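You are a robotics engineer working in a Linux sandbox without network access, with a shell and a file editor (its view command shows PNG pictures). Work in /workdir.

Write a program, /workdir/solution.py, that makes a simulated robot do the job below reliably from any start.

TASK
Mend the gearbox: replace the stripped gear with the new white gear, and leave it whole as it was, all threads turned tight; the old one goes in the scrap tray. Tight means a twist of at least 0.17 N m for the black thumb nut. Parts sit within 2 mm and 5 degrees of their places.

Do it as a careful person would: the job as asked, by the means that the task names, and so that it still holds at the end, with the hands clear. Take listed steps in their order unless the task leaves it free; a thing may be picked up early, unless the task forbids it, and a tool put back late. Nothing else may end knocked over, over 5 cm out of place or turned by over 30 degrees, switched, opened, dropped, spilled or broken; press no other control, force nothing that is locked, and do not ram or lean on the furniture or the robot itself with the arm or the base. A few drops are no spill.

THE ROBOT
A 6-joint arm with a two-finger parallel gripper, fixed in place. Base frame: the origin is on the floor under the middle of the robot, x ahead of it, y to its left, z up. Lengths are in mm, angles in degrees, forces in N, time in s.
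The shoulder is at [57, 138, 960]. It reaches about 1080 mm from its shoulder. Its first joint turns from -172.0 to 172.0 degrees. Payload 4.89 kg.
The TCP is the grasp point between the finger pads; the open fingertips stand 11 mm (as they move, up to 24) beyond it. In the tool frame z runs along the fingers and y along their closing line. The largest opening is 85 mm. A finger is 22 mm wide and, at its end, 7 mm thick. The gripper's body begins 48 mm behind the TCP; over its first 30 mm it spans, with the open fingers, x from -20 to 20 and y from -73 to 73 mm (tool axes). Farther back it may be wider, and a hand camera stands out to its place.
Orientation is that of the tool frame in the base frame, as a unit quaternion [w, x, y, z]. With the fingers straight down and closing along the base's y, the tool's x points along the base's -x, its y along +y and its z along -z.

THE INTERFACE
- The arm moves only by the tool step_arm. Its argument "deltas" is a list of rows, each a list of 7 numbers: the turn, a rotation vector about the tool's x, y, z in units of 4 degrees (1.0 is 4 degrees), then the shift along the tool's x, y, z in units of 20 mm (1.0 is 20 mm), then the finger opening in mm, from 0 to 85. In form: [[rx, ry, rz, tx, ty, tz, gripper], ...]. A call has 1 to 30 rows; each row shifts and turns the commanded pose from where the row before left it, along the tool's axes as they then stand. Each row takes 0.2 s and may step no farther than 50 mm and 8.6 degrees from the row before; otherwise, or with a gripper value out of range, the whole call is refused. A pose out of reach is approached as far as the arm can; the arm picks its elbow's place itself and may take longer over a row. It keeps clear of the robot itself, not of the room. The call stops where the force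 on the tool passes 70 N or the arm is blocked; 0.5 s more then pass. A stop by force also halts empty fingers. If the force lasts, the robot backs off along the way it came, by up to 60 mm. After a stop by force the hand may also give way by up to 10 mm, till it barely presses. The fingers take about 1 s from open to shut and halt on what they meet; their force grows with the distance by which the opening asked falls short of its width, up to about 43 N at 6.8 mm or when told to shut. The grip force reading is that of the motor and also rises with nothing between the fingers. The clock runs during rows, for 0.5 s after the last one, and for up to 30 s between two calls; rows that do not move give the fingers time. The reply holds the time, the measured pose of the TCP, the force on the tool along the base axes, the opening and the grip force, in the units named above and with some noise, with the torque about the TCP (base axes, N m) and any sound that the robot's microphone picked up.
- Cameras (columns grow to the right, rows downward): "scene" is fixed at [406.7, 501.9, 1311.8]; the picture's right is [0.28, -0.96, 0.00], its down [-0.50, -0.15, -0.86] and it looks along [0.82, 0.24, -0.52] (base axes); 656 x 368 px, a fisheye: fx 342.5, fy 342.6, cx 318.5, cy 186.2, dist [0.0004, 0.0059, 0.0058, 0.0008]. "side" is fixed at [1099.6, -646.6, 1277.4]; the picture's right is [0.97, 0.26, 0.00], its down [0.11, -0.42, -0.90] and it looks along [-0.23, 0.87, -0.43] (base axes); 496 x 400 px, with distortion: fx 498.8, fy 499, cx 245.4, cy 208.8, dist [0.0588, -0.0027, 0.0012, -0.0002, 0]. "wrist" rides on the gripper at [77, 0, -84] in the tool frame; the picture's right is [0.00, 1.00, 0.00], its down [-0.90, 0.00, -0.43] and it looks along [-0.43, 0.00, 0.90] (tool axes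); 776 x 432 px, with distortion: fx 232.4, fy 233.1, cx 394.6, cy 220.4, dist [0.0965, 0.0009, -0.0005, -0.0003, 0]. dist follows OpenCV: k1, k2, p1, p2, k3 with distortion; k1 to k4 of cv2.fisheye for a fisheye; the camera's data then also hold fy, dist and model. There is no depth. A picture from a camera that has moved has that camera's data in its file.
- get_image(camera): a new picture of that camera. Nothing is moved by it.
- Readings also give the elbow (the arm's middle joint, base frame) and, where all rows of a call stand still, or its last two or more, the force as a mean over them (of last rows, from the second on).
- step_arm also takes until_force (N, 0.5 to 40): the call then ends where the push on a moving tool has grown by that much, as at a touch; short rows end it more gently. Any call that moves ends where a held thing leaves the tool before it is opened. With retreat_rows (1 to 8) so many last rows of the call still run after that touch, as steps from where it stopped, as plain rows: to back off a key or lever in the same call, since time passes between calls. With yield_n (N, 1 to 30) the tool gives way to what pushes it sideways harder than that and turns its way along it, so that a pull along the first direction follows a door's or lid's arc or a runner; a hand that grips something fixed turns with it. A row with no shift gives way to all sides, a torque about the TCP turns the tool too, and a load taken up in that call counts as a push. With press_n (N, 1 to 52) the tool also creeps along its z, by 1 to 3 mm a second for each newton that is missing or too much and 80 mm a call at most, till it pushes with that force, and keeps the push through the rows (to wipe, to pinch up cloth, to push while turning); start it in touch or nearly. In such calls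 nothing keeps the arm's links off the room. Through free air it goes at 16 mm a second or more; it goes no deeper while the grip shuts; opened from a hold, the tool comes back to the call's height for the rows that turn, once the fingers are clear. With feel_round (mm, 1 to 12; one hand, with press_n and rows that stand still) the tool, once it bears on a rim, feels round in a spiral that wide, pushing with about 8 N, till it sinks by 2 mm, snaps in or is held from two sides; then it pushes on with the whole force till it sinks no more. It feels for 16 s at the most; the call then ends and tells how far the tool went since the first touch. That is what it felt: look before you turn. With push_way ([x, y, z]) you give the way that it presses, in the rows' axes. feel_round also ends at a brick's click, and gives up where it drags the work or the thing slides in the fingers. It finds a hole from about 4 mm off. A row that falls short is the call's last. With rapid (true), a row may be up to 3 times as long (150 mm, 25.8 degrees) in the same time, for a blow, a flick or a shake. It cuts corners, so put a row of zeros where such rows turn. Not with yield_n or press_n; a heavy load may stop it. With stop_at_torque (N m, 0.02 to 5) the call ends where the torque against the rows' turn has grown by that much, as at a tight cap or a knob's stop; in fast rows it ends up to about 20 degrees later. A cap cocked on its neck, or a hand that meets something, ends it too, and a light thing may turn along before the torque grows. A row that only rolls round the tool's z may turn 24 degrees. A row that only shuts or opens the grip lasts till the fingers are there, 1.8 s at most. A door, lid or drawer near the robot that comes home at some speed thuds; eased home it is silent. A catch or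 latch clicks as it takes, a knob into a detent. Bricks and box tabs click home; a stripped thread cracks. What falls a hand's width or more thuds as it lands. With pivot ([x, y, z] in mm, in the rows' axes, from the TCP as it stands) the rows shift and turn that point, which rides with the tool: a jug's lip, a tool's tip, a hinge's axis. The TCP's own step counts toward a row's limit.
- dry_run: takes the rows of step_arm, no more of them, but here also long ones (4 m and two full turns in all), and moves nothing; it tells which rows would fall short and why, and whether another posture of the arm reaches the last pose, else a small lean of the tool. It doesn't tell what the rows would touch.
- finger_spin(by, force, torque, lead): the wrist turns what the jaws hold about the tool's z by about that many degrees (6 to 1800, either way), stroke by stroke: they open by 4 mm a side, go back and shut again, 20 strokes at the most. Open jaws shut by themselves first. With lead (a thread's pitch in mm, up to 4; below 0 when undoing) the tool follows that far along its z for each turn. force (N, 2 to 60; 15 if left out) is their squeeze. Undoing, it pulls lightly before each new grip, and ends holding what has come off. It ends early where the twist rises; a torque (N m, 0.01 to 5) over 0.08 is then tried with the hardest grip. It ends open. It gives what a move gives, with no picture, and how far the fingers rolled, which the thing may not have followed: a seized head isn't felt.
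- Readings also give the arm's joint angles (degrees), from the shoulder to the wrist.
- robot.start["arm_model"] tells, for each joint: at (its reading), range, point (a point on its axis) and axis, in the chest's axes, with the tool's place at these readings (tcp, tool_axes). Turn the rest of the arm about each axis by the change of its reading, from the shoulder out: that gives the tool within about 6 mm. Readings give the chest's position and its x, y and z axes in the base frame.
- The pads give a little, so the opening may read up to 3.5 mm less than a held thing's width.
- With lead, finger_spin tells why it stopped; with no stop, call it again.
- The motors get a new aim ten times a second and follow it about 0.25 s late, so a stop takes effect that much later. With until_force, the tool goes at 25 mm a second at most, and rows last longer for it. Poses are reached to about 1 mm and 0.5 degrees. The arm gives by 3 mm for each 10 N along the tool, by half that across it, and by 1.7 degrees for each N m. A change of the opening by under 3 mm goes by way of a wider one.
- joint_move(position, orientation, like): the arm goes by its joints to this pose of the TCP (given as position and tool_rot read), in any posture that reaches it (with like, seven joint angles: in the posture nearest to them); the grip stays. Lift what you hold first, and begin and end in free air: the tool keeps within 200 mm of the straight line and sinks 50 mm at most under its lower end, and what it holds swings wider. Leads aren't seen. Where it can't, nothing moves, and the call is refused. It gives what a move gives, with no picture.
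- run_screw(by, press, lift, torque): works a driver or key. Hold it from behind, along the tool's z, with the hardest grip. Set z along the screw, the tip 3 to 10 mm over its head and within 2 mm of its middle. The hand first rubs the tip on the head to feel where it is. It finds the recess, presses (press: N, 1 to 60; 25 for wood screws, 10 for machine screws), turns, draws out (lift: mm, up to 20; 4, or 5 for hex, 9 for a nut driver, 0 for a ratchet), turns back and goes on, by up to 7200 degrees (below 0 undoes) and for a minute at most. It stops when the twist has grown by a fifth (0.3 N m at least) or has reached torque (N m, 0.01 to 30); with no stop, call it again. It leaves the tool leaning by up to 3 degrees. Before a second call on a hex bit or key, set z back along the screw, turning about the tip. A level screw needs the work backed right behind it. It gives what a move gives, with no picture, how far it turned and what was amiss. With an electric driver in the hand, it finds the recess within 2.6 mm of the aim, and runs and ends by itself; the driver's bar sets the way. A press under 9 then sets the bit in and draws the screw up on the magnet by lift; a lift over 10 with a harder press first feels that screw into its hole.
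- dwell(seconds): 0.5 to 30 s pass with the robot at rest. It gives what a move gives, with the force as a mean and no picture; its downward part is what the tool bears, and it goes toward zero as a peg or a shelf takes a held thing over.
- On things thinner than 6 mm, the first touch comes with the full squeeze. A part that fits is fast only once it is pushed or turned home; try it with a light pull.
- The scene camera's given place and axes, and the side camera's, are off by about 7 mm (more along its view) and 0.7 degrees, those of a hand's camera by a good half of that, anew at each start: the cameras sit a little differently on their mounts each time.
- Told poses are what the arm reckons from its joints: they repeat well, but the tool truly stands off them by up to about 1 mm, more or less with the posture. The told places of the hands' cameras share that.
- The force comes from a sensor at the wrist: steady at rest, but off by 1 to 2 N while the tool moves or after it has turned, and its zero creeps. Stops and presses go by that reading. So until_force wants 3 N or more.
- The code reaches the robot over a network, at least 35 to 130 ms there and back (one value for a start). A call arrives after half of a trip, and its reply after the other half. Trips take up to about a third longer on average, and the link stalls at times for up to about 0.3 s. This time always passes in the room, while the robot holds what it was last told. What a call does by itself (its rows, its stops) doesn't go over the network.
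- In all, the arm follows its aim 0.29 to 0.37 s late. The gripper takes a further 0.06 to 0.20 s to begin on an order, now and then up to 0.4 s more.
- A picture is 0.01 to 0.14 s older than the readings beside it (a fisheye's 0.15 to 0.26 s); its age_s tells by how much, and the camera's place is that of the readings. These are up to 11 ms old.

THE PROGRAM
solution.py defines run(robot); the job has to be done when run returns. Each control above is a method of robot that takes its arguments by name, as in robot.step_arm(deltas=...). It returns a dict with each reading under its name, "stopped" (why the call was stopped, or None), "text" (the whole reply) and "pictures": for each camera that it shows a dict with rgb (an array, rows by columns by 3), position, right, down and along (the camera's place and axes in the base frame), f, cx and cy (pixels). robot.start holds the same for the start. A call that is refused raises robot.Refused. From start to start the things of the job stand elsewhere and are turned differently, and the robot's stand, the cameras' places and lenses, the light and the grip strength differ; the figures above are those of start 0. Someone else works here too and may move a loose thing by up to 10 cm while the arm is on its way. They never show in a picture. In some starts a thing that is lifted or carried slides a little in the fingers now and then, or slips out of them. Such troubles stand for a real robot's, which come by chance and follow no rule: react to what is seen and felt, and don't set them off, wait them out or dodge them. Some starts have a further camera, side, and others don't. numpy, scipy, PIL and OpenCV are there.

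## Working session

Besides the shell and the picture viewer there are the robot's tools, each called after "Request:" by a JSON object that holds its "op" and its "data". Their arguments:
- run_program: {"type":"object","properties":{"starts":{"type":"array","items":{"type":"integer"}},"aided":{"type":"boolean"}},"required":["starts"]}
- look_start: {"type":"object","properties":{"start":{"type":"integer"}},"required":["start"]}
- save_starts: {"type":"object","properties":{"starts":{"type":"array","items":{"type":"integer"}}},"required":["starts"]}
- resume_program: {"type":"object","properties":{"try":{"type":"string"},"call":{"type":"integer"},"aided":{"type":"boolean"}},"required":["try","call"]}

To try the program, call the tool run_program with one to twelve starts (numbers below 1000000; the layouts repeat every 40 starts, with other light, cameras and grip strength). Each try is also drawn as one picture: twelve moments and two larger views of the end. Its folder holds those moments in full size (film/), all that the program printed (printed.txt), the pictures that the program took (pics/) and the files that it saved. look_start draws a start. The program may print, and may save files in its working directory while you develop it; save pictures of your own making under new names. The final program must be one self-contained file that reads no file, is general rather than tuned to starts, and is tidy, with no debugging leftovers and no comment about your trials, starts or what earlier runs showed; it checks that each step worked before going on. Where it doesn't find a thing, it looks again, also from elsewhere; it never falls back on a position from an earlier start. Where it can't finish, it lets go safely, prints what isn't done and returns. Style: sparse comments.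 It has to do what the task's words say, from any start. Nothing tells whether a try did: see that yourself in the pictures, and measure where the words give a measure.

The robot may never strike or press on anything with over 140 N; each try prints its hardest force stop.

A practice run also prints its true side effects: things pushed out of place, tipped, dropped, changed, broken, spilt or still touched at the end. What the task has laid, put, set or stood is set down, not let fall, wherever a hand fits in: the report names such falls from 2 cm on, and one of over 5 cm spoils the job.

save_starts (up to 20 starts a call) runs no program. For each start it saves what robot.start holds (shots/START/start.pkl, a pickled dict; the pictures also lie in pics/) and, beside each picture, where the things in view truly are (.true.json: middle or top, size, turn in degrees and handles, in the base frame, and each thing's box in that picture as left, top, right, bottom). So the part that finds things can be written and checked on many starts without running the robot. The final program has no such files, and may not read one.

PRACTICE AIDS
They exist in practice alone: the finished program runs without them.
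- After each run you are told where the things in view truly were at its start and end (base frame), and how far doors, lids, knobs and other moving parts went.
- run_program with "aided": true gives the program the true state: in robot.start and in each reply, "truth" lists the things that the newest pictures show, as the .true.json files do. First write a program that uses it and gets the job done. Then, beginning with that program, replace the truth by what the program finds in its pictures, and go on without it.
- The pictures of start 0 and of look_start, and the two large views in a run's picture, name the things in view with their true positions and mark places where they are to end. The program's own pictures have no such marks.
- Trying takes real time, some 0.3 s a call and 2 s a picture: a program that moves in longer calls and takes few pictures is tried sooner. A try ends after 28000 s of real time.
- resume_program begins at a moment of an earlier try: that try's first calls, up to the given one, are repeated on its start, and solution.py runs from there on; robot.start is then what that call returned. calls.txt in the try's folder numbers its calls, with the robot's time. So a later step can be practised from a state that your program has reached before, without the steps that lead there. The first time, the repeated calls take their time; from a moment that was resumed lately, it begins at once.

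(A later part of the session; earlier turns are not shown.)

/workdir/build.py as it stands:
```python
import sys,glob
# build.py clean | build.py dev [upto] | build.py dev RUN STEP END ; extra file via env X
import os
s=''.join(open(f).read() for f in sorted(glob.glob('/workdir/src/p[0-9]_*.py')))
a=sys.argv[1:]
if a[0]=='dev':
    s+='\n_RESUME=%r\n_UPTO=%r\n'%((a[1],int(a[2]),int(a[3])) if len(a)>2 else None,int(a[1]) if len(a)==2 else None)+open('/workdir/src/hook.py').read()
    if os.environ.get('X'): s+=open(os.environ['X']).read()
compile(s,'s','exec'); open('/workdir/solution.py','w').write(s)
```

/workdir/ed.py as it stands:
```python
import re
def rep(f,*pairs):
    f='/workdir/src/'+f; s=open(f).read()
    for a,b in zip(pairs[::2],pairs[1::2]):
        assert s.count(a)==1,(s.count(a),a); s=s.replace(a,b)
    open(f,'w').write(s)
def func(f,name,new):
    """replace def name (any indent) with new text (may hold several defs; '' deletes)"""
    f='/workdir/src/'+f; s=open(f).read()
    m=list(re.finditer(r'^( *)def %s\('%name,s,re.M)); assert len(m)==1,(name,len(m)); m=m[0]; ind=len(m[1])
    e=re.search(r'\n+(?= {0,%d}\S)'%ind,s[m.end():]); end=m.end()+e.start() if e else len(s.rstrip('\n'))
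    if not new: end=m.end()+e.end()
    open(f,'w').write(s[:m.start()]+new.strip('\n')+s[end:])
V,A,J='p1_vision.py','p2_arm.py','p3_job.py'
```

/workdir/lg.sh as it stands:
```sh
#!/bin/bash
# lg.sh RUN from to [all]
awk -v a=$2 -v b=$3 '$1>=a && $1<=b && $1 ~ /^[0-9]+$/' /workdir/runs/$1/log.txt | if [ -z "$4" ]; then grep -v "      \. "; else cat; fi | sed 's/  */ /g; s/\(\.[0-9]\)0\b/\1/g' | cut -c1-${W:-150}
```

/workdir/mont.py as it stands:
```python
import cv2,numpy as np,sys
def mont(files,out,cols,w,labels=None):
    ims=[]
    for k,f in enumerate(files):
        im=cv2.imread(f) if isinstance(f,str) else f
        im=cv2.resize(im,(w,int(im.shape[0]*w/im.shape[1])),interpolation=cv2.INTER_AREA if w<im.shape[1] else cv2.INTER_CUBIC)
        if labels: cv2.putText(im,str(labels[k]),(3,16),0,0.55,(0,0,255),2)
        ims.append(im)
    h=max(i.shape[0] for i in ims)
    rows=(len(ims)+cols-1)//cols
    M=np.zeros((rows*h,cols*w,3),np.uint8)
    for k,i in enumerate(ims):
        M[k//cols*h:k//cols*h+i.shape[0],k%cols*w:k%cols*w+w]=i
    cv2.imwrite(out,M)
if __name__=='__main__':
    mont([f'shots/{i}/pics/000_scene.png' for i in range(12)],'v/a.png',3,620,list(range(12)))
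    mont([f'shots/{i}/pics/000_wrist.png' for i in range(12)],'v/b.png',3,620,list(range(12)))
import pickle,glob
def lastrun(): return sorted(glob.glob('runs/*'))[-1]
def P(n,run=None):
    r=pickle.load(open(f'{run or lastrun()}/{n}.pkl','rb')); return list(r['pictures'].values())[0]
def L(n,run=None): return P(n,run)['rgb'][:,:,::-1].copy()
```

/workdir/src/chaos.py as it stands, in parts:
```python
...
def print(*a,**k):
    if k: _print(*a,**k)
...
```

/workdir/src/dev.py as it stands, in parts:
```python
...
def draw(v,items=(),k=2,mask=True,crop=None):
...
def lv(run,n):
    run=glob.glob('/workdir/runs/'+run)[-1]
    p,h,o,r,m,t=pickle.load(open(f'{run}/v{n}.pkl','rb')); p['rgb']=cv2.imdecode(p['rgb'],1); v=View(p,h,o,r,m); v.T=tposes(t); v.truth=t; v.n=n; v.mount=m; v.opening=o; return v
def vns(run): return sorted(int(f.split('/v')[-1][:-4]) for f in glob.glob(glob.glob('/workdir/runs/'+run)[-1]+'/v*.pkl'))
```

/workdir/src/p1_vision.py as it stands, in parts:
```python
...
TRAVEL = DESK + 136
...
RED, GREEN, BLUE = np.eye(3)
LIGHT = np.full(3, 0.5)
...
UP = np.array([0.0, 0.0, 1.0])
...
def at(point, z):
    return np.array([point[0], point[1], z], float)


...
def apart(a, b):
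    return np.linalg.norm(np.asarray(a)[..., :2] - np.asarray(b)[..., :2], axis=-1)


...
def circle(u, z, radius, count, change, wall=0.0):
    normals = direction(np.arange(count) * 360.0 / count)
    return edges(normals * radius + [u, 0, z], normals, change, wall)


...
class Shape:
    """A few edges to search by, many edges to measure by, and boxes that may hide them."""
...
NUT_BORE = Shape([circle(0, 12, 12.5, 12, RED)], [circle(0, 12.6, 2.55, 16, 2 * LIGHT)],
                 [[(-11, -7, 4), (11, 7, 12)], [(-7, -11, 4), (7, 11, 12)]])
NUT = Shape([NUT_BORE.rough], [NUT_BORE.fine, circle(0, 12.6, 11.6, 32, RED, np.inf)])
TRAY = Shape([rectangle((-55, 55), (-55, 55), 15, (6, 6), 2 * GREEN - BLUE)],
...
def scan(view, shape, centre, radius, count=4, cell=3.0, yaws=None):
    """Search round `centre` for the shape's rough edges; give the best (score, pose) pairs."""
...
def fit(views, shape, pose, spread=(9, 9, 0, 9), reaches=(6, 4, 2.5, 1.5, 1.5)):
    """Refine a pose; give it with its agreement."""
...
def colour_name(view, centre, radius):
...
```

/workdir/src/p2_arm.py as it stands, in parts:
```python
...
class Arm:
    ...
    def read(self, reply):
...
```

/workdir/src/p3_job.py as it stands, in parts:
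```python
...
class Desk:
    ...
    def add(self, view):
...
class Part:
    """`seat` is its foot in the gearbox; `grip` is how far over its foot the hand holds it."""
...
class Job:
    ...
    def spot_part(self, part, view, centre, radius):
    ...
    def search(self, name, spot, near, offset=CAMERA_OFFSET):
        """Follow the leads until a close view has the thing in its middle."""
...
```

```bash
cd /workdir && ./lg.sh 035_start66 420 432 | head -20; cat > /tmp/t.py <<'E'
exec(open('/workdir/src/dev.py').read())
a=lv('035_start63',320); 
n=[x for x in vns('035_start66') if x>423][0]; print(n)
b=lv('035_start66',n)
cv2.imwrite('v/a.png',np.vstack([draw(a,k=2,mask=False),draw(b,k=2,mask=False)]))
E
python /tmp/t.py; grep -n "> search left" runs/035_start66/log.txt
```

```text
421 782 = fit (v421) S48 [627.79 509.25 752. 0. ] -> ([633.81 506.2 752. -3.19] 0.52)
421 782 = fit (v421) S48 [660.79 539.25 752. 0. ] -> ([659.38 533.6 752. 2.92] 0.61)
421 782 = fit (v421) S48 [768.79 437.25 752. 0. ] -> ([764.07 435.32 752. -7.05] 0.73)
421 782 = fit (v421) S48 [669.79 530.25 752. 0. ] -> ([664.98 529.23 752. -9.68] 0.61)
423 784 = fit (v423) S48 [636.79 506.25 752. 0. ] -> ([636.12 505.27 752. 0.14] 0.61)
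423 784 = fit (v423) S48 [606.79 584.25 752. 0. ] -> ([609.18 578.88 752. -11.63] 0.64)
423 784 = fit (v423) S48 [780.79 668.25 752. 0. ] -> ([777.55 668.47 752. 7.31] 0.7)
423 784 = fit (v423) S48 [519.79 914.25 752. 0. ] -> ([515.55 913.05 752. -16.13] 0.75)
425 786 = fit (v425) S48 [627.79 515.25 752. 0. ] -> ([630.96 510.39 752. 9.15] 0.61)
425 786 = fit (v425) S48 [633.79 767.25 752. 0. ] -> ([633.58 764.52 752. -0.36] 0.82)
425 786 = fit (v425) S48 [609.79 788.25 752. 0. ] -> ([609.77 787.34 752. -3.72] 0.7)
429 794 = fit (v429) S48 [633.9 510. 752. 0. ] -> ([633.75 507.68 752. 0.22] 0.64)
429 794 = fit (v429) S48 [672.9 471. 752. 0. ] -> ([671.84 472.21 752. 2.78] 0.52)
429 794 = fit (v429) S48 [624.9 519. 752. 0. ] -> ([633.28 517.45 752. -1.52] 0.67)
431 796 = fit (v431) S48 [692.3 503.4 752. 0. ] -> ([691.52 501.96 752. 1.09] 0.56)
431 796 = fit (v431) S48 [671.3 530.4 752. 0. ] -> ([667.21 527.62 752. -7.52] 0.66)
425
660:417 776 > search left thumb nut f [501.79 674.25 754.6  445.97] 77.00
```

View /workdir/v/a.png

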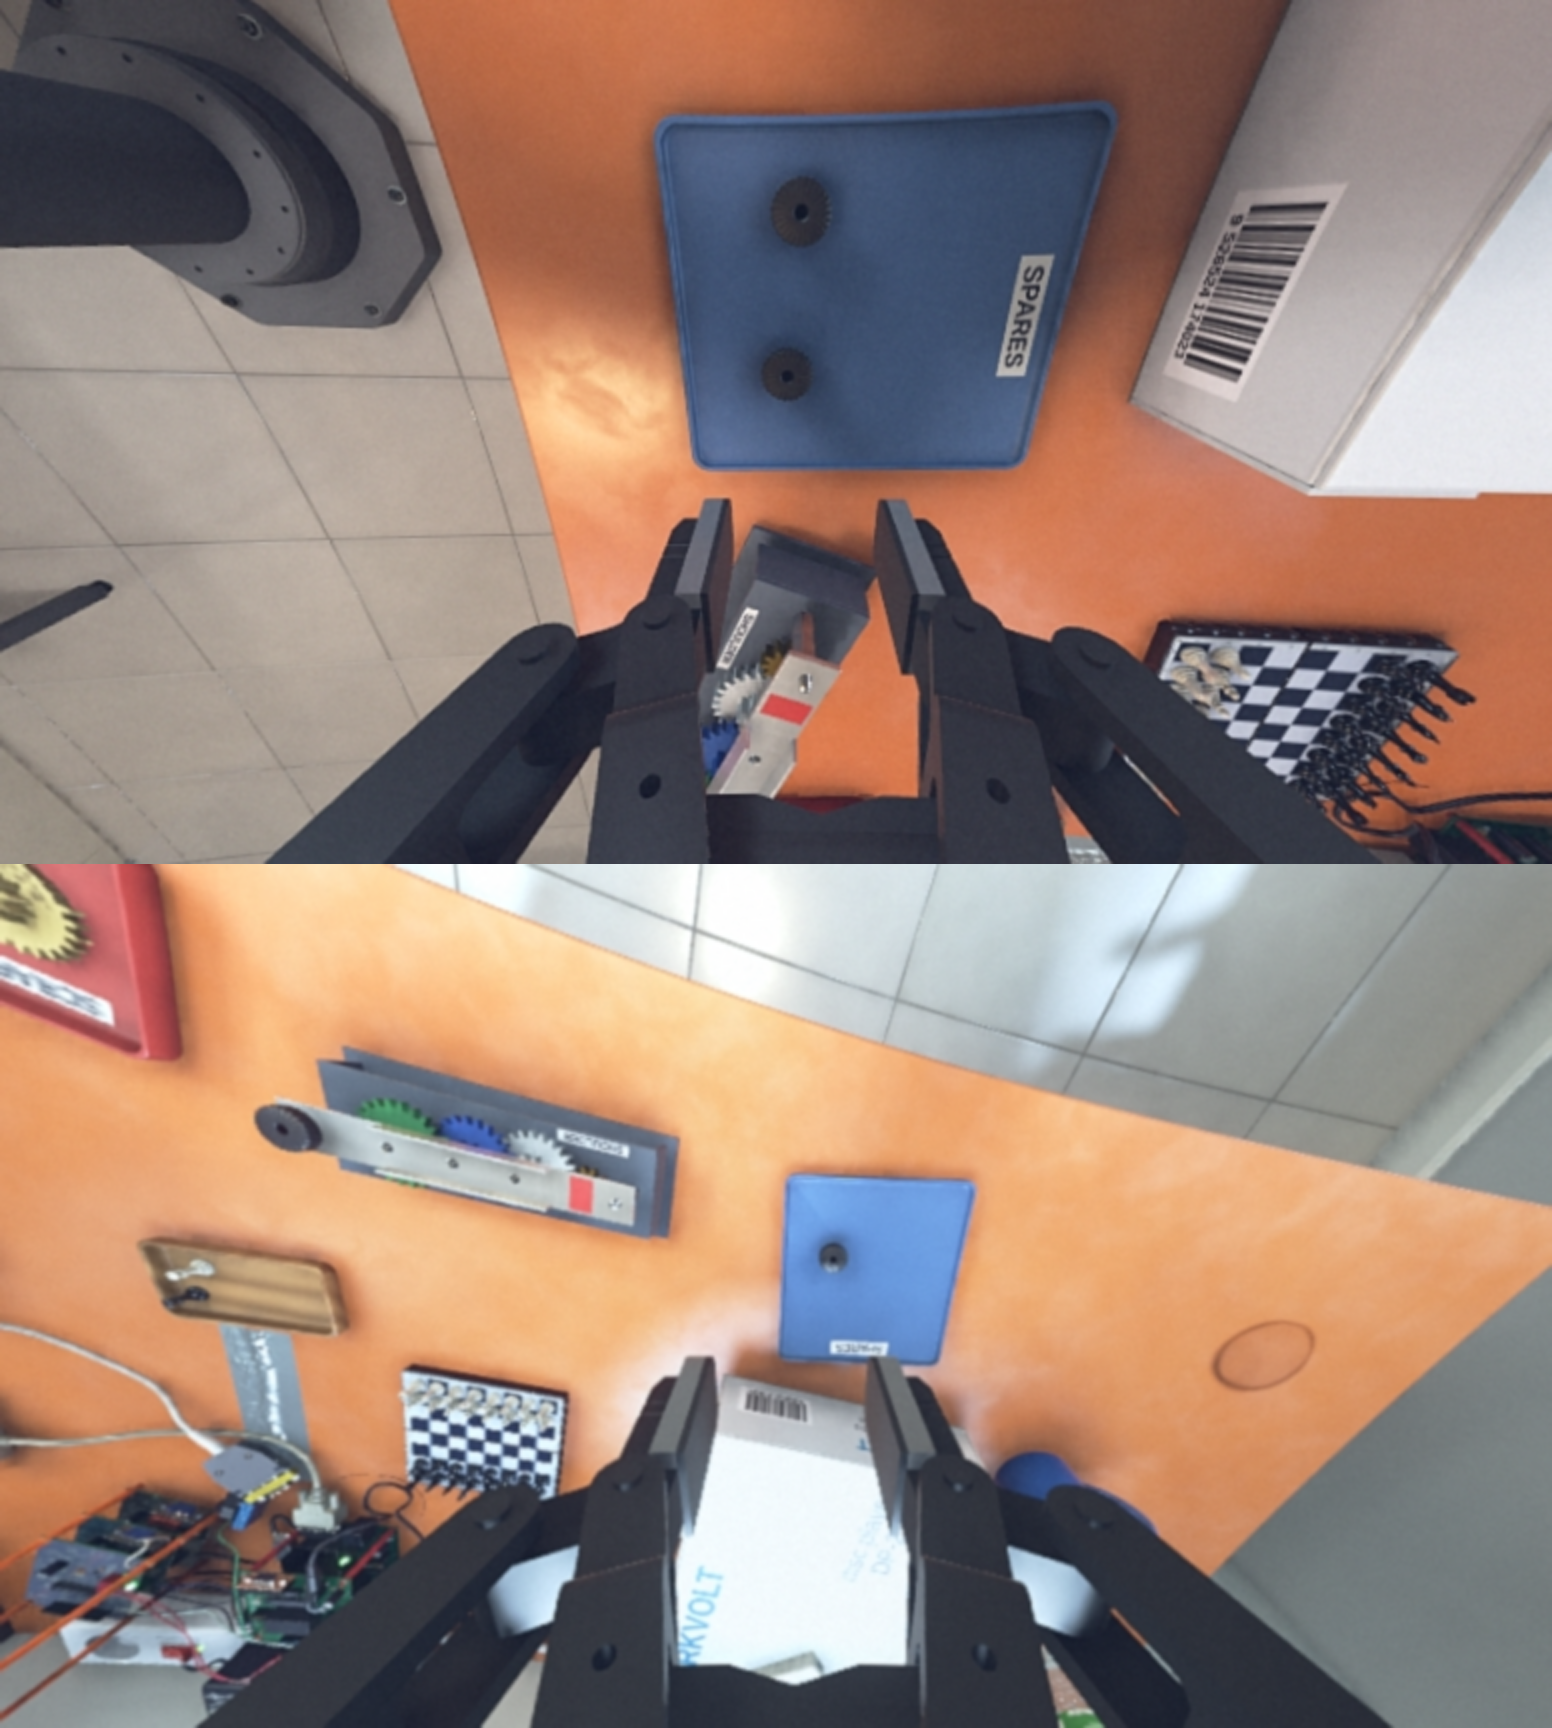

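```bash
cd /workdir && cat > /tmp/t.py <<'E'
exec(open('/workdir/src/dev.py').read())
import re
from multiprocessing import Pool
cv2.setNumThreads(1)
def mk(c): return Part('n',Shape([circle(0,12,12.5,16,c)],[NUT_BORE.fine,circle(0,12.6,11.6,32,c,np.inf)]),(0,70),12.6,(12,12),24,27)
def one(run):
    out=[]
    L=open(f'runs/{run}/log.txt').read().split('\n')
    for l in L:
        m=re.match(r'(\d+) \d+ > search \w+ thumb nut f \[(.*?)\]',l)
        if m:
            n=min(x for x in vns(run) if x>int(m[1])); p=np.array(m[2].split(),float); v=lv(run,n)
            s=f'{run} {n} z{p[2]:.0f}'
            for c in (RED,LIGHT,np.array([.7,0,.7])):
                s+=' | '+' '.join('%.2f@%.0f'%(sc,apart(q,p)) for sc,q in Job.spot_part(None,mk(c),v,p,120))
            out.append(s)
    return out
runs=[r.split('/')[-1] for r in sorted(glob.glob('runs/024_*')+glob.glob('runs/035_*'))]
for o in Pool(4).map(one,runs): print('\n'.join(o))
E
python /tmp/t.py
```

```text
multiprocessing.pool.RemoteTraceback: 
"""
Traceback (most recent call last):
  File "/tmp/t.py", line 15, in one
    s+=' | '+' '.join('%.2f@%.0f'%(sc,apart(q,p)) for sc,q in Job.spot_part(None,mk(c),v,p,120))
             ~~~~~~~~^^^^^^^^^^^^^^^^^^^^^^^^^^^^^^^^^^^^^^^^^^^^^^^^^^^^^^^^^^^^^^^^^^^^^^^^^^^
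  File "/tmp/t.py", line 15, in <genexpr>
    s+=' | '+' '.join('%.2f@%.0f'%(sc,apart(q,p)) for sc,q in Job.spot_part(None,mk(c),v,p,120))
                                                              ~~~~~~~~~~~~~^^^^^^^^^^^^^^^^^^^^
  File "/workdir/src/p3_job.py", line 242, in spot_part
    if (score > (0.65 if part is self.cover else 0.8)
                                 ^^^^^^^^^^
AttributeError: 'NoneType' object has no attribute 'cover'
"""

The above exception was the direct cause of the following exception:

Traceback (most recent call last):
  File "/tmp/t.py", line 19, in <module>
    for o in Pool(4).map(one,runs): print('\n'.join(o))
             ~~~~~~~~~~~^^^^^^^^^^
AttributeError: 'NoneType' object has no attribute 'cover'
```

```bash
cd /workdir && sed -i 's/Job.spot_part(None,/Job.spot_part(type("J",(),{"cover":0}),/' /tmp/t.py && python /tmp/t.py; nproc
```

```text
024_start49 312 z750 | 1.00@0 | 0.92@0 | 0.92@0
024_start49 389 z750 | 0.98@1 | 0.94@1 | 0.92@1
024_start50 319 z750 | 1.00@1 | 0.94@1 | 0.94@1
024_start50 399 z750 | 1.00@1 | 0.96@0 | 0.96@0
024_start51 304 z750 | 1.00@1 | 1.00@1 | 1.00@1
024_start51 379 z750 | 1.00@1 | 0.98@1 | 1.00@1
024_start52 328 z750 | 1.00@1 | 0.94@1 | 0.98@1
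024_start52 412 z750 | 1.00@1 | 1.00@1 | 1.00@1

024_start54 323 z749 | 0.96@1 | 0.94@0 | 0.94@1
024_start54 403 z747 | 1.00@1 | 0.92@1 | 0.92@1
024_start55 306 z750 | 0.96@1 | 0.92@1 | 0.94@1
024_start55 391 z750 | 0.96@1 | 0.94@1 | 0.92@1
024_start56 350 z750 | 1.00@0 | 1.00@0 | 1.00@0
024_start56 431 z750 | 1.00@0 | 1.00@0 | 1.00@0
024_start57 317 z749 | 0.96@1 | 0.94@1 | 0.94@1
024_start57 395 z750 | 0.88@0 | 0.88@0 | 0.88@0

024_start59 323 z749 | 1.00@1 | 1.00@1 | 1.00@1
024_start59 398 z750 | 1.00@1 | 1.00@1 | 1.00@1
035_start60 372 z751 | 1.00@1 | 1.00@1 | 1.00@1
035_start60 380 z752 |  |  | 
035_start60 465 z750 | 1.00@1 | 1.00@1 | 1.00@1
035_start61 333 z750 | 1.00@1 1.00@95 | 1.00@95 1.00@1 | 1.00@1 1.00@95
035_start61 458 z747 | 1.00@0 | 1.00@0 | 1.00@0
035_start62 326 z750 | 1.00@0 | 0.96@0 | 0.96@0
035_start62 404 z750 | 1.00@0 | 0.98@0 | 0.98@0
035_start63 320 z754 |  | 0.92@1 0.97@65 | 0.88@1 0.97@65
035_start64 327 z750 | 0.98@0 1.00@97 | 1.00@0 0.94@97 | 1.00@0 0.91@97
035_start64 408 z750 | 1.00@1 | 0.96@1 | 0.94@1
035_start64 432 z749 | 0.98@0 | 0.96@0 | 0.96@0
035_start65 313 z750 | 1.00@0 1.00@69 | 0.96@0 0.94@69 | 0.96@0 0.94@69
035_start65 394 z750 | 1.00@0 | 0.94@0 | 0.98@0
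035_start66 142 z765 | 1.00@8 | 0.94@8 | 0.96@8
035_start66 341 z750 | 1.00@0 | 0.96@0 | 0.96@0
035_start66 419 z755 |  | 0.85@1 | 0.83@1
035_start67 140 z821 | 1.00@1 | 0.98@1 | 0.98@1
035_start67 340 z751 | 1.00@1 | 1.00@1 | 1.00@1
035_start67 412 z750 | 1.00@0 | 0.96@0 | 1.00@0
035_start68 318 z750 | 0.96@1 | 0.94@1 | 0.96@1
035_start68 403 z754 | 0.92@0 | 0.92@0 | 0.94@0
035_start69 393 z750 | 1.00@0 1.00@164 | 0.96@0 1.00@164 | 1.00@0 1.00@164
035_start69 494 z750 | 1.00@0 | 0.98@0 | 1.00@0
035_start70 315 z750 | 0.96@1 | 0.92@1 | 0.88@1
035_start70 388 z747 | 0.96@1 | 0.88@1 | 0.83@1
035_start71 312 z751 | 1.00@0 | 0.96@0 | 1.00@0
035_start71 391 z750 | 1.00@0 | 0.94@0 | 0.96@0
2
```

```bash
cd /workdir && W=200 ./lg.sh 035_start66 132 146 all; echo; W=200 ./lg.sh 035_start67 131 143 all; echo;  W=200 ./lg.sh 035_start69 172 183 all
```

```text
132 284 . feel 5 (727.7 432.5 856.2) q6 -167.9 F [0.48, 0.92, -1.09] T [-0.12, 0.05, -0.01] o 23.6 41.6 
133 286 . feel 5 (727.7 432.7 858.2) q6 -167.9 F [-0.11, 0.56, -0.4] T [-0.08, -0.01, -0.02] o 23.6 41.7 
134 288 . feel 5 (727.6 432.6 860.2) q6 -167.9 F [0.2, 0.15, -0.4] T [-0.04, 0.07, -0.02] o 23.6 41.8 
134 288 = on_thread -0.7 -> False
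135 289 . lift_off 2 (727.7 432.5 868.3) q6 -167.9 F [0.3, 0.7, -0.5] T [-0.1, 0.04, 0.0] o 23.6 41.3 
136 290 . level 1 (727.8 432.6 885.7) q6 -167.9 F [0.3, 0.2, 0.2] T [-0.02, 0.04, 0.01] o 23.6 41.9 
136 290 > park right thumb nut
136 290 = parking_place right thumb nut False -> [739.69 348.79 750. 331.93]
136 290 = parking_place right thumb nut False -> [739.69 348.79 750. 331.93]
137 294 . go 14 (738.4 347.5 885.4) q6 45.1 F [2.33, -1.32, -4.14] T [0.18, 0.4, 0.09] o 23.6 42.0 
138 299 . lower 21 (739.4 346.8 792.4) q6 45.0 F [-2.1, -5.2, 12.0] T [-0.1, 0.16, 0.04] o 0.0 32.0 row 21: the force on the tool changed by as much 
138 299 !! Lost @set_down:1157 (right thumb nut)
139 302 . grip 1 (738.9 346.3 792.3) q6 45.0 F [0.37, -0.16, 0.56] T [0.03, 0.04, 0.0] o 38.0 0.0 
140 303 . level 4 (738.7 348.0 880.3) q6 45.6 F [0.0, -0.1, -0.4] T [0.01, -0.02, -0.01] o 38.0 0.1 
140 303 > pick_up right thumb nut
140 303 > search right thumb nut f [740.14 346.44 765.2 457.44] 77.0
141 306 . go 11 (701.5 414.6 880.3) q6 -96.8 F [-1.42, 1.08, 3.8] T [-0.16, -0.35, -0.07] o 39.9 0.1 
142 306 = fit (v142) S48 [734.14 352.44 752. 0. ] -> ([735.21 352.68 752. -1.65] 1.0)
142 306 = search right thumb nut f [740.14 346.44 765.2 457.44] -> (v142 [735.21 352.68 752. -1.65])
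143 308 . go 4 (734.6 352.8 871.3) q6 -100.4 F [-1.2, 1.4, 3.8] T [-0.23, -0.29, -0.06] o 39.9 0.0 
144 312 . lower 16 (734.8 352.9 794.4) q6 -100.5 F [-0.5, -0.6, -0.2] T [0.11, -0.06, 0.0] o 39.9 0.2 
145 313 . settle 2 (734.8 352.9 794.3) q6 -100.5 F [-0.1, 0.0, -0.1] T [0.01, -0.02, 0.0] o 39.9 0.1 
146 314 . settle 2 (734.9 352.9 794.3) q6 -101.0 F [-0.6, 0.1, -0.2] T [0.0, -0.08, 0.0] o 39.9 0.0 

131 274 . feel 5 (650.4 387.7 858.9) q6 -167.6 F [0.04, -1.59, -0.6] T [0.19, -0.02, -0.01] o 23.2 37.0 
132 276 . feel 5 (650.3 387.6 861.0) q6 -167.6 F [-0.43, -1.35, -0.41] T [0.18, -0.08, -0.01] o 23.2 36.9 
132 276 = on_thread -2.07 -> False
133 277 . lift_off 2 (650.6 387.7 869.2) q6 -167.6 F [0.5, 0.8, -1.8] T [-0.1, 0.08, 0.01] o 23.2 36.7 
134 278 . level 1 (650.2 387.9 885.8) q6 -167.6 F [0.6, 0.2, -0.7] T [-0.04, 0.08, 0.0] o 23.2 36.7 
134 278 > park right thumb nut
134 278 = parking_place right thumb nut False -> [698.43 471.19 750. 267.64]
134 278 = parking_place right thumb nut False -> [698.43 471.19 750. 267.64]
135 282 . go 16 (698.3 471.9 885.8) q6 119.2 F [-0.68, 11.7, -2.9] T [-1.75, 0.27, 0.12] o 23.2 37.3 
136 285 . lower 21 (699.0 472.2 848.2) q6 119.3 F [-0.1, 0.2, -0.2] T [-0.03, 0.0, 0.0] o 0.0 29.9 row 10: the held thing left the tool; the command heard: thud
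136 285 !! Lost @set_down:1157 (right thumb nut)
137 287 . grip 1 (698.9 472.2 848.2) q6 119.3 F [-0.29, 0.26, -0.04] T [-0.02, -0.08, 0.0] o 38.0 0.1 
138 288 . level 2 (699.0 472.2 885.7) q6 119.3 F [-0.2, -0.1, 0.2] T [0.01, -0.03, -0.01] o 38.0 0.0 
138 288 > pick_up right thumb nut
138 288 > search right thumb nut f [698.65 472.15 821. 419.92] 77.0
139 290 . go 6 (660.0 405.7 886.3) q6 143.2 F [-0.38, 0.7, 0.05] T [-0.13, -0.03, 0.02] o 40.0 0.0 
140 290 = fit (v140) S48 [698.65 472.15 752. 0. ] -> ([699.09 473.18 752. -1.43] 1.0)
140 290 = search right thumb nut f [698.65 472.15 821. 419.92] -> (v140 [699.09 473.18 752. -1.43])
141 292 . go 6 (699.0 472.9 872.1) q6 118.3 F [-0.3, -0.2, 0.0] T [0.03, -0.03, 0.0] o 40.0 0.1 
142 296 . lower 16 (699.2 472.8 795.3) q6 118.3 F [0.0, -0.3, 0.3] T [0.04, -0.01, 0.01] o 40.0 0.1 
143 297 . settle 2 (699.1 472.8 795.1) q6 118.3 F [-0.2, -0.1, 0.4] T [0.02, -0.03, 0.01] o 40.0 0.0 

172 348 . lower 7 (795.4 488.4 834.5) q6 72.5 F [0.1, 0.0, 0.3] T [-0.01, 0.02, 0.01] o 27.6 0.0 
173 350 . grip 1 (795.2 488.2 834.7) q6 72.5 F [-0.21, -0.46, 0.0] T [-0.08, 0.14, 0.01] o 14.1 44.8 
174 352 . lift_off 9 (795.1 488.2 867.3) q6 72.5 F [-0.7, -0.3, -0.4] T [0.03, -0.13, -0.03] o 14.1 44.9 
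175 353 . level 1 (794.6 488.2 885.4) q6 72.5 F [-0.3, -0.1, -0.8] T [0.03, -0.06, 0.0] o 14.1 44.5 
175 353 > park blue gear
175 353 = parking_place blue gear False -> [704.53 320.41 750. 312.7 ]
175 353 = parking_place blue gear False -> [704.53 320.41 750. 312.7 ]
176 356 . go 8 (705.0 320.5 886.5) q6 62.8 F [-0.76, -0.51, -0.31] T [0.03, -0.03, 0.02] o 14.1 44.5 
177 361 . lower 18 (704.6 320.6 798.2) q6 62.8 F [-0.2, 0.1, 0.0] T [-0.04, -0.06, -0.01] o 0.0 36.2 row 18: the held thing left the tool; the command 
177 361 !! Lost @set_down:1157 (blue gear)
178 362 . grip 1 (704.6 320.6 798.2) q6 62.8 F [-0.24, 0.17, 0.12] T [-0.04, -0.06, -0.01] o 27.9 0.1 
179 364 . level 4 (704.9 320.3 885.7) q6 62.8 F [-0.1, -0.6, -0.2] T [0.05, -0.05, -0.04] o 27.9 0.1 
179 364 > pick_up blue gear
179 364 > search blue gear f [703.61 320.86 758.51 313.21] 77.0
180 366 . go 9 (742.0 387.3 886.1) q6 -40.2 F [-0.66, -1.71, 0.43] T [0.21, -0.21, -0.16] o 30.0 0.0 
181 366 = search blue gear f [703.61 320.86 758.51 313.21] -> (v181 [702.81 318.86 752. 2.43])
181 366 = pinion_yaw v181 [702.81 318.86 752. 2.43] -> 152.43
182 369 . go 8 (703.0 318.6 871.5) q6 43.2 F [-0.2, -0.5, 0.0] T [0.03, -0.06, -0.04] o 30.0 0.0 
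183 372 . lower 13 (702.6 318.2 807.7) q6 43.2 F [0.5, 0.0, 0.2] T [0.01, 0.05, 0.01] o 30.0 0.1 
```

```bash
cd /workdir && cat > /tmp/t2.py <<'E'
exec(open('/workdir/src/dev.py').read())
def mk(c): return Shape([circle(0,12,12.5,16,c)],[NUT_BORE.fine,circle(0,12.6,11.6,32,c,np.inf)])
ims=[]
for run,n,p in (('035_start66',419,(501.8,674.2)),('035_start63',320,(619.7,606.1)),('035_start70',388,None),('024_start57',395,None)):
    v=lv(run,n)
    if p is None:
        import re
        l=[l for l in open(f'runs/{run}/log.txt') if '> search left' in l][-1]; p=np.array(re.search(r'\[(.*?)\]',l)[1].split(),float)[:2]
    for c in (RED,RED+BLUE/2,LIGHT):
        sh=mk(c); r,q=scan(v,sh,at(p,752),10,1)[0]
        print(run,c,'%.2f'%r,[ (f[0][:3],round(f[1],2)) for f in (fit([v],sh,q,(9,9,sz,9)) for sz in (0,2))])
    sh=mk(RED+BLUE/2); q=fit([v],sh,q)[0]
    ims.append(draw(v,[(sh,q)],k=8,crop=(q[:3]+[0,0,10],48)))
cv2.imwrite('v/a.png',np.hstack(ims))
E
python /tmp/t2.py
```

```text
035_start66 [1. 0. 0.] 0.53 [(array([502.35, 674.45, 752.  ]), 0.81), (array([502.34, 674.44, 752.3 ]), 0.79)]
035_start66 [1.  0.  0.5] 0.99 [(array([502.36, 674.52, 752.  ]), 0.83), (array([502.36, 674.48, 752.42]), 0.83)]
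035_start66 [0.5 0.5 0.5] 0.99 [(array([502.36, 674.45, 752.  ]), 0.83), (array([502.32, 674.38, 753.34]), 0.81)]
035_start63 [1. 0. 0.] 0.29 [(array([618.41, 616.47, 752.  ]), 0.25), (array([618.39, 616.51, 751.95]), 0.25)]
035_start63 [1.  0.  0.5] 0.72 [(array([619.15, 607.  , 752.  ]), 0.9), (array([619.22, 607.02, 752.3 ]), 0.88)]
035_start63 [0.5 0.5 0.5] 0.86 [(array([619.15, 607.02, 752.  ]), 0.9), (array([619.21, 607.03, 752.3 ]), 0.9)]
035_start70 [1. 0. 0.] 1.00 [(array([542.4 , 437.34, 752.  ]), 0.96), (array([542.41, 437.36, 751.61]), 0.94)]
035_start70 [1.  0.  0.5] 1.00 [(array([542.41, 437.28, 752.  ]), 0.92), (array([542.39, 437.32, 751.57]), 0.88)]
035_start70 [0.5 0.5 0.5] 1.00 [(array([542.39, 437.31, 752.  ]), 0.88), (array([542.45, 437.3 , 751.47]), 0.83)]
024_start57 [1. 0. 0.] 1.00 [(array([547.52, 665.96, 752.  ]), 0.88), (array([547.45, 665.96, 751.35]), 0.92)]
024_start57 [1.  0.  0.5] 1.00 [(array([547.52, 665.96, 752.  ]), 0.88), (array([547.46, 665.95, 751.86]), 0.88)]
024_start57 [0.5 0.5 0.5] 0.99 [(array([547.52, 665.95, 752.  ]), 0.88), (array([547.56, 665.96, 751.27]), 0.88)]
```

View /workdir/v/a.png

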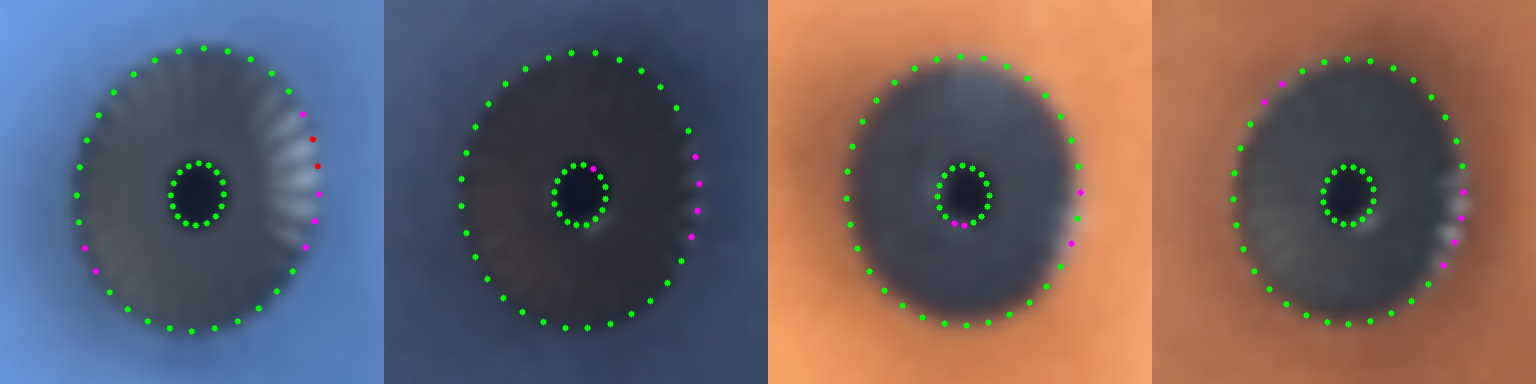

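```bash
cd /workdir && cat > /tmp/t3.py <<'E'
exec(open('/workdir/src/dev.py').read())
import re
from multiprocessing import Pool
cv2.setNumThreads(1)
c=RED+BLUE/2
sh=Shape([circle(0,12,12.5,16,c)],[NUT_BORE.fine,circle(0,12.6,11.6,32,c,np.inf)])
def one(run):
    out=[]
    P=[np.array(m.split(),float)[:2] for m in re.findall(r'search \w+ thumb nut f \[(.*?)\]',open(f'runs/{run}/log.txt').read())]+[np.zeros(2)]
    P+=[np.array(m.split(),float)[:2] for m in re.findall(r'parking_place \w+ thumb nut False -> \[(.*?)\]',open(f'runs/{run}/log.txt').read())]
    for n in vns(run):
        v=lv(run,n)
        if abs(v.hand[2]-TRAVEL)>8: continue
        for r,q in scan(v,sh,at(v.eye,752),200,6):
            if r>0.45:
                q,s=fit([v],sh,q)
                if s>0.55 and colour_name(v,q[:3]+12.6*UP,7)=='grey': out.append((run,n,r,s,min(apart(np.array(P),q)),apart(v.eye,q),q))
    return out
runs=[r.split('/')[-1] for r in sorted(glob.glob('runs/024_*')+glob.glob('runs/035_*'))]
O=sum(Pool(2).map(one,runs),[])
pickle.dump(O,open('/tmp/O.pkl','wb'))
F=sorted([o for o in O if o[4]>12],key=lambda o:-o[3])
print(len(O),len(F))
for o in F[:25]: print(o[0],o[1],'r%.2f s%.2f d%.0f off%.0f'%o[2:6],o[6][:2])
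T=np.array([o[2:6] for o in O if o[4]<12 and o[5]<60]); print(len(T),np.percentile(T[:,1],[0,2,10,50]),np.percentile(T[:,0],[0,2,10,50]))
E
time python /tmp/t3.py
```

```text
769 276
035_start60 384 r0.99 s1.00 d68 off4 [829.15 278.79]
035_start60 372 r0.81 s0.82 d191 off188 [726.92 504.72]
024_start51 155 r0.93 s0.79 d141 off250 [540.81 498.65]
024_start54 206 r0.79 s0.77 d128 off3 [611.82 454.32]
035_start61 224 r0.91 s0.75 d70 off2 [485.23 631.43]
035_start70 203 r0.84 s0.75 d161 off10 [517.17 596.61]
024_start58 239 r0.60 s0.74 d137 off120 [729.62 429.74]
035_start67 412 r0.76 s0.74 d97 off93 [516.31 428.37]
024_start51 28 r0.94 s0.73 d141 off252 [541.12 498.78]
024_start55 28 r0.87 s0.73 d100 off250 [490.61 664.87]
024_start56 28 r0.98 s0.73 d260 off180 [811.21 568.66]
035_start69 507 r0.71 s0.73 d205 off173 [840.28 573.31]
035_start69 569 r0.70 s0.73 d294 off245 [920.68 628.85]
035_start69 569 r0.67 s0.73 d292 off245 [928.45 620.39]
024_start51 185 r0.94 s0.72 d142 off252 [541.45 499.08]
024_start55 138 r0.90 s0.72 d100 off249 [491.45 665.37]
035_start60 220 r0.67 s0.72 d149 off110 [719.29 458.36]
024_start50 208 r0.72 s0.71 d122 off5 [495.22 558.68]
024_start59 213 r0.78 s0.71 d119 off4 [487.02 520.39]
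035_start61 209 r0.83 s0.71 d207 off9 [502.24 805.9 ]
035_start69 222 r0.84 s0.71 d119 off3 [633.18 392.02]
024_start56 310 r0.73 s0.71 d16 off163 [556.84 564.04]
024_start49 222 r0.73 s0.70 d173 off114 [635.14 435.41]
024_start49 255 r0.68 s0.70 d241 off234 [748.4  599.27]
024_start52 328 r0.88 s0.70 d83 off169 [565.05 485.26]
53 [0.56 0.83 0.9  0.98] [0.65 0.72 0.99 0.99]
real	0m32.849s
user	0m59.137s
sys	0m1.939s
```

```bash
cd /workdir && python - <<'E'
import sys; sys.path.insert(0,'/workdir')
from ed import *
rep(V,'''NUT = Shape([NUT_BORE.rough], [NUT_BORE.fine, circle(0, 12.6, 11.6, 32, RED, np.inf)])''','''NUT = Shape([circle(0, 12, 12.5, 16, RED + BLUE / 2)],
            [NUT_BORE.fine, circle(0, 12.6, 11.6, 32, RED + BLUE / 3, np.inf)])''')
rep(J,'0.65 if part is self.cover else 0.8)','0.65 if part is self.cover else 0.77)')
E
sed -i 's/for c in (RED,LIGHT,np.array(\[.7,0,.7\])):/for c in (0,):/; s/^def mk.*/def mk(c): return Part("n",NUT,(0,70),12.6,(12,12),24,27)/' /tmp/t.py && python /tmp/t.py | awk '{printf "%s; ", $0}' | sed 's/_start/_/g'; python build.py dev 035_start63 11 14; grep -n "STEP 11" runs/035_start63/log.txt
```

```text
; 024_49 312 z750 | 0.96@0; 024_49 389 z750 | 0.96@1; 024_50 319 z750 | 0.98@1; 024_50 399 z750 | 0.98@1; 024_51 304 z750 | 1.00@1; 024_51 379 z750 | 1.00@1; 024_52 328 z750 | 1.00@1; 024_52 412 z750 | 1.00@0; ; 024_54 323 z749 | 0.96@0; 024_54 403 z747 | 1.00@1; 024_55 306 z750 | 0.96@1; 024_55 391 z750 | 0.94@1; 024_56 350 z750 | 1.00@0; 024_56 431 z750 | 1.00@0; 024_57 317 z749 | 0.96@1; 024_57 395 z750 | 0.88@0; ; 024_59 323 z749 | 1.00@1; 024_59 398 z750 | 1.00@1; 035_60 372 z751 | 1.00@1; 035_60 380 z752 | ; 035_60 465 z750 | 1.00@1; 035_61 333 z750 | 1.00@1 1.00@95; 035_61 458 z747 | 1.00@0; 035_62 326 z750 | 0.98@0;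 035_62 404 z750 | 0.96@0; 035_63 320 z754 | 0.88@1 0.91@65; 035_64 327 z750 | 0.96@0 0.94@97; 035_64 408 z750 | 0.98@1; 035_64 432 z749 | 0.96@0; 035_65 313 z750 | 0.98@0 1.00@69; 035_65 394 z750 | 1.00@0; 035_66 142 z765 | 1.00@8; 035_66 341 z750 | 1.00@0; 035_66 419 z755 | ; 035_67 140 z821 | 0.98@1; 035_67 340 z751 | 1.00@1; 035_67 412 z750 | 1.00@0; 035_68 318 z750 | 0.96@1; 035_68 403 z754 | 0.92@0; 035_69 393 z750 | 1.00@0 1.00@164; 035_69 494 z750 | 1.00@0; 035_70 315 z750 | 0.90@1; 035_70 388 z747 | 0.92@1; 035_71 312 z751 | 1.00@0; 035_71 391 z750 | 0.96@0; 531:318 584 STEP 11
```

Request:
{"op": "resume_program", "data": {"try": "035_start63", "call": 318}}

```text
start 63: the program ran to its end; ended at 857 s after 166 calls; force stops 0; side effects: none; picture: runs/036_start63/film.png
truly, at the start (base frame, mm): gearbox frame middle [788.0, 392.0, 788.0], turned -69.0 degrees; gearbox cover middle [788.0, 392.0, 824.0], turned -69.0 degrees; white gear middle [727.0, 602.0, 768.0], turned 0.0 degrees; blue gear middle [792.0, 382.0, 805.0], turned -69.0 degrees; green gear middle [804.0, 350.0, 809.0], turned -69.0 degrees; black thumb nut middle [757.0, 472.0, 826.0], turned -69.0 degrees; black thumb nut middle [819.0, 313.0, 826.0], turned -69.0 degrees; stripped gear middle [781.0, 415.0, 801.0], turned -69.0 degrees; tray scrap top [946.0, 282.0, 754.0], turned -44.0 degrees
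truly, at the end (base frame, mm): gearbox frame middle [789.0, 393.0, 788.0], turned -69.0 degrees; gearbox cover middle [789.0, 393.0, 824.0], turned -69.0 degrees; white gear middle [781.0, 414.0, 801.0], turned -69.0 degrees; blue gear middle [793.0, 382.0, 805.0], turned -69.0 degrees; green gear middle [805.0, 350.0, 809.0], turned -53.0 degrees; black thumb nut middle [758.0, 472.0, 826.0], turned 106.0 degrees; black thumb nut middle [819.0, 313.0, 826.0], turned 50.0 degrees; stripped gear middle [931.0, 281.0, 768.0], turned 18.0 degrees; tray scrap top [946.0, 282.0, 754.0], turned -44.0 degrees; scrap tray middle [946.0, 282.0, 760.0], turned -44.0 degrees; white queen middle [981.0, 569.0, 772.0], turned -33.0 degrees; white king middle [992.0, 557.0, 773.0], turned -45.0 degrees; white bishop middle [971.0, 579.0, 771.0], turned -16.0 degrees; white knight middle [960.0, 589.0, 770.0], turned 59.0 degrees; white bishop middle [1004.0, 546.0, 771.0], turned -19.0 degrees; white knight middle [1015.0, 535.0, 770.0], turned 49.0 degrees
truly, parts that move: carton lid turns from 0 (shut) to 150 (open) degrees: -0 at the start, -0 to -0 on the way, -0 at the end; far chessboard half turns from 180 (shut) to 0 (open) degrees: -0 at the start, -0 to -0 on the way, -0 at the end; clock lever turns from -4 (shut) to 4 (open) degrees: 3.5 at the start, 3.5 to 3.5 on the way, 3.5 at the end
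end 166 857.2
```

```bash
cd /workdir && cat > /tmp/t4.py <<'E'
exec(open('/workdir/src/dev.py').read())
v=lv('035_start66',419); p=np.array([501.79,674.25,752])
for r,q0 in scan(v,NUT,p,120,6):
    q,s=fit([v],NUT,q0); print(r,q0,q,s,colour_name(v,q[:3]+12.6*UP,7))
for c in (RED,RED+BLUE/3,RED+BLUE/2,RED+BLUE-GREEN,RED+BLUE-1.3*GREEN,RED+0.7*BLUE-0.7*GREEN):
  sh=Shape([NUT.rough],[NUT_BORE.fine,circle(0,12.6,11.6,32,c,np.inf)]); o=[]
  for run,n,p in (('035_start66',419,(501.8,674.2)),('035_start63',320,(619.7,606.1)),('035_start70',388,(542.4,437.3)),('024_start57',395,(547.5,666))):
    v=lv(run,n); o.append([round(fit([v],sh,np.r_[np.add(p,d),752,a])[1],2) for d,a in (((1,1),0),((-1,1),4),((0,-2),8))])
  print(c,o)
E
python /tmp/t4.py
```

```text
0.9879152 [501.79 671.25 752.     0.  ] [502.38 674.53 752.     5.36] 0.75 grey
0.78262305 [609.79 794.25 752.     0.  ] [610.6  796.5  752.    -0.75] 0.29411764705882354 grey
0.5928695 [606.79 584.25 752.     0.  ] [610.63 583.18 752.     0.06] 0.2727272727272727 grey
0.5740246 [498.79 611.25 752.     0.  ] [497.8  611.42 752.    -7.03] 0.6666666666666666 blue
0.5579866 [504.79 683.25 752.     0.  ] [504.69 680.19 752.    -1.88] 0.3170731707317073 grey
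0.5235306 [618.79 785.25 752.     0.  ] [621.9  784.63 752.    -0.82] 0.5454545454545454 grey
[1. 0. 0.] [[0.77, 0.77, 0.85], [0.62, 0.71, 0.69], [0.94, 0.94, 0.96], [0.92, 0.88, 0.88]]
[1.   0.   0.33] [[0.79, 0.85, 0.85], [0.88, 0.83, 0.88], [0.92, 0.94, 0.92], [0.9, 0.83, 0.85]]
[1.  0.  0.5] [[0.81, 0.77, 0.81], [0.88, 0.88, 0.9], [0.9, 0.9, 0.88], [0.88, 0.88, 0.83]]
[ 1. -1.  1.] [[0.81, 0.83, 0.81], [0.92, 0.92, 0.92], [0.88, 0.83, 0.85], [0.88, 0.88, 0.83]]
[ 1.  -1.3  1. ] [[0.83, 0.83, 0.81], [0.9, 0.88, 0.9], [0.83, 0.81, 0.83], [0.88, 0.83, 0.88]]
[ 1.  -0.7  0.7] [[0.88, 0.81, 0.79], [0.92, 0.9, 0.92], [0.88, 0.83, 0.94], [0.88, 0.83, 0.83]]
```

```bash
cd /workdir && python - <<'E'
import sys; sys.path.insert(0,'/workdir')
from ed import *
rep(V,'RED + BLUE / 3','RED + BLUE / 2')
rep(J,'else 0.77)','else 0.74)')
E
python build.py dev
```

```text
(no output)
```

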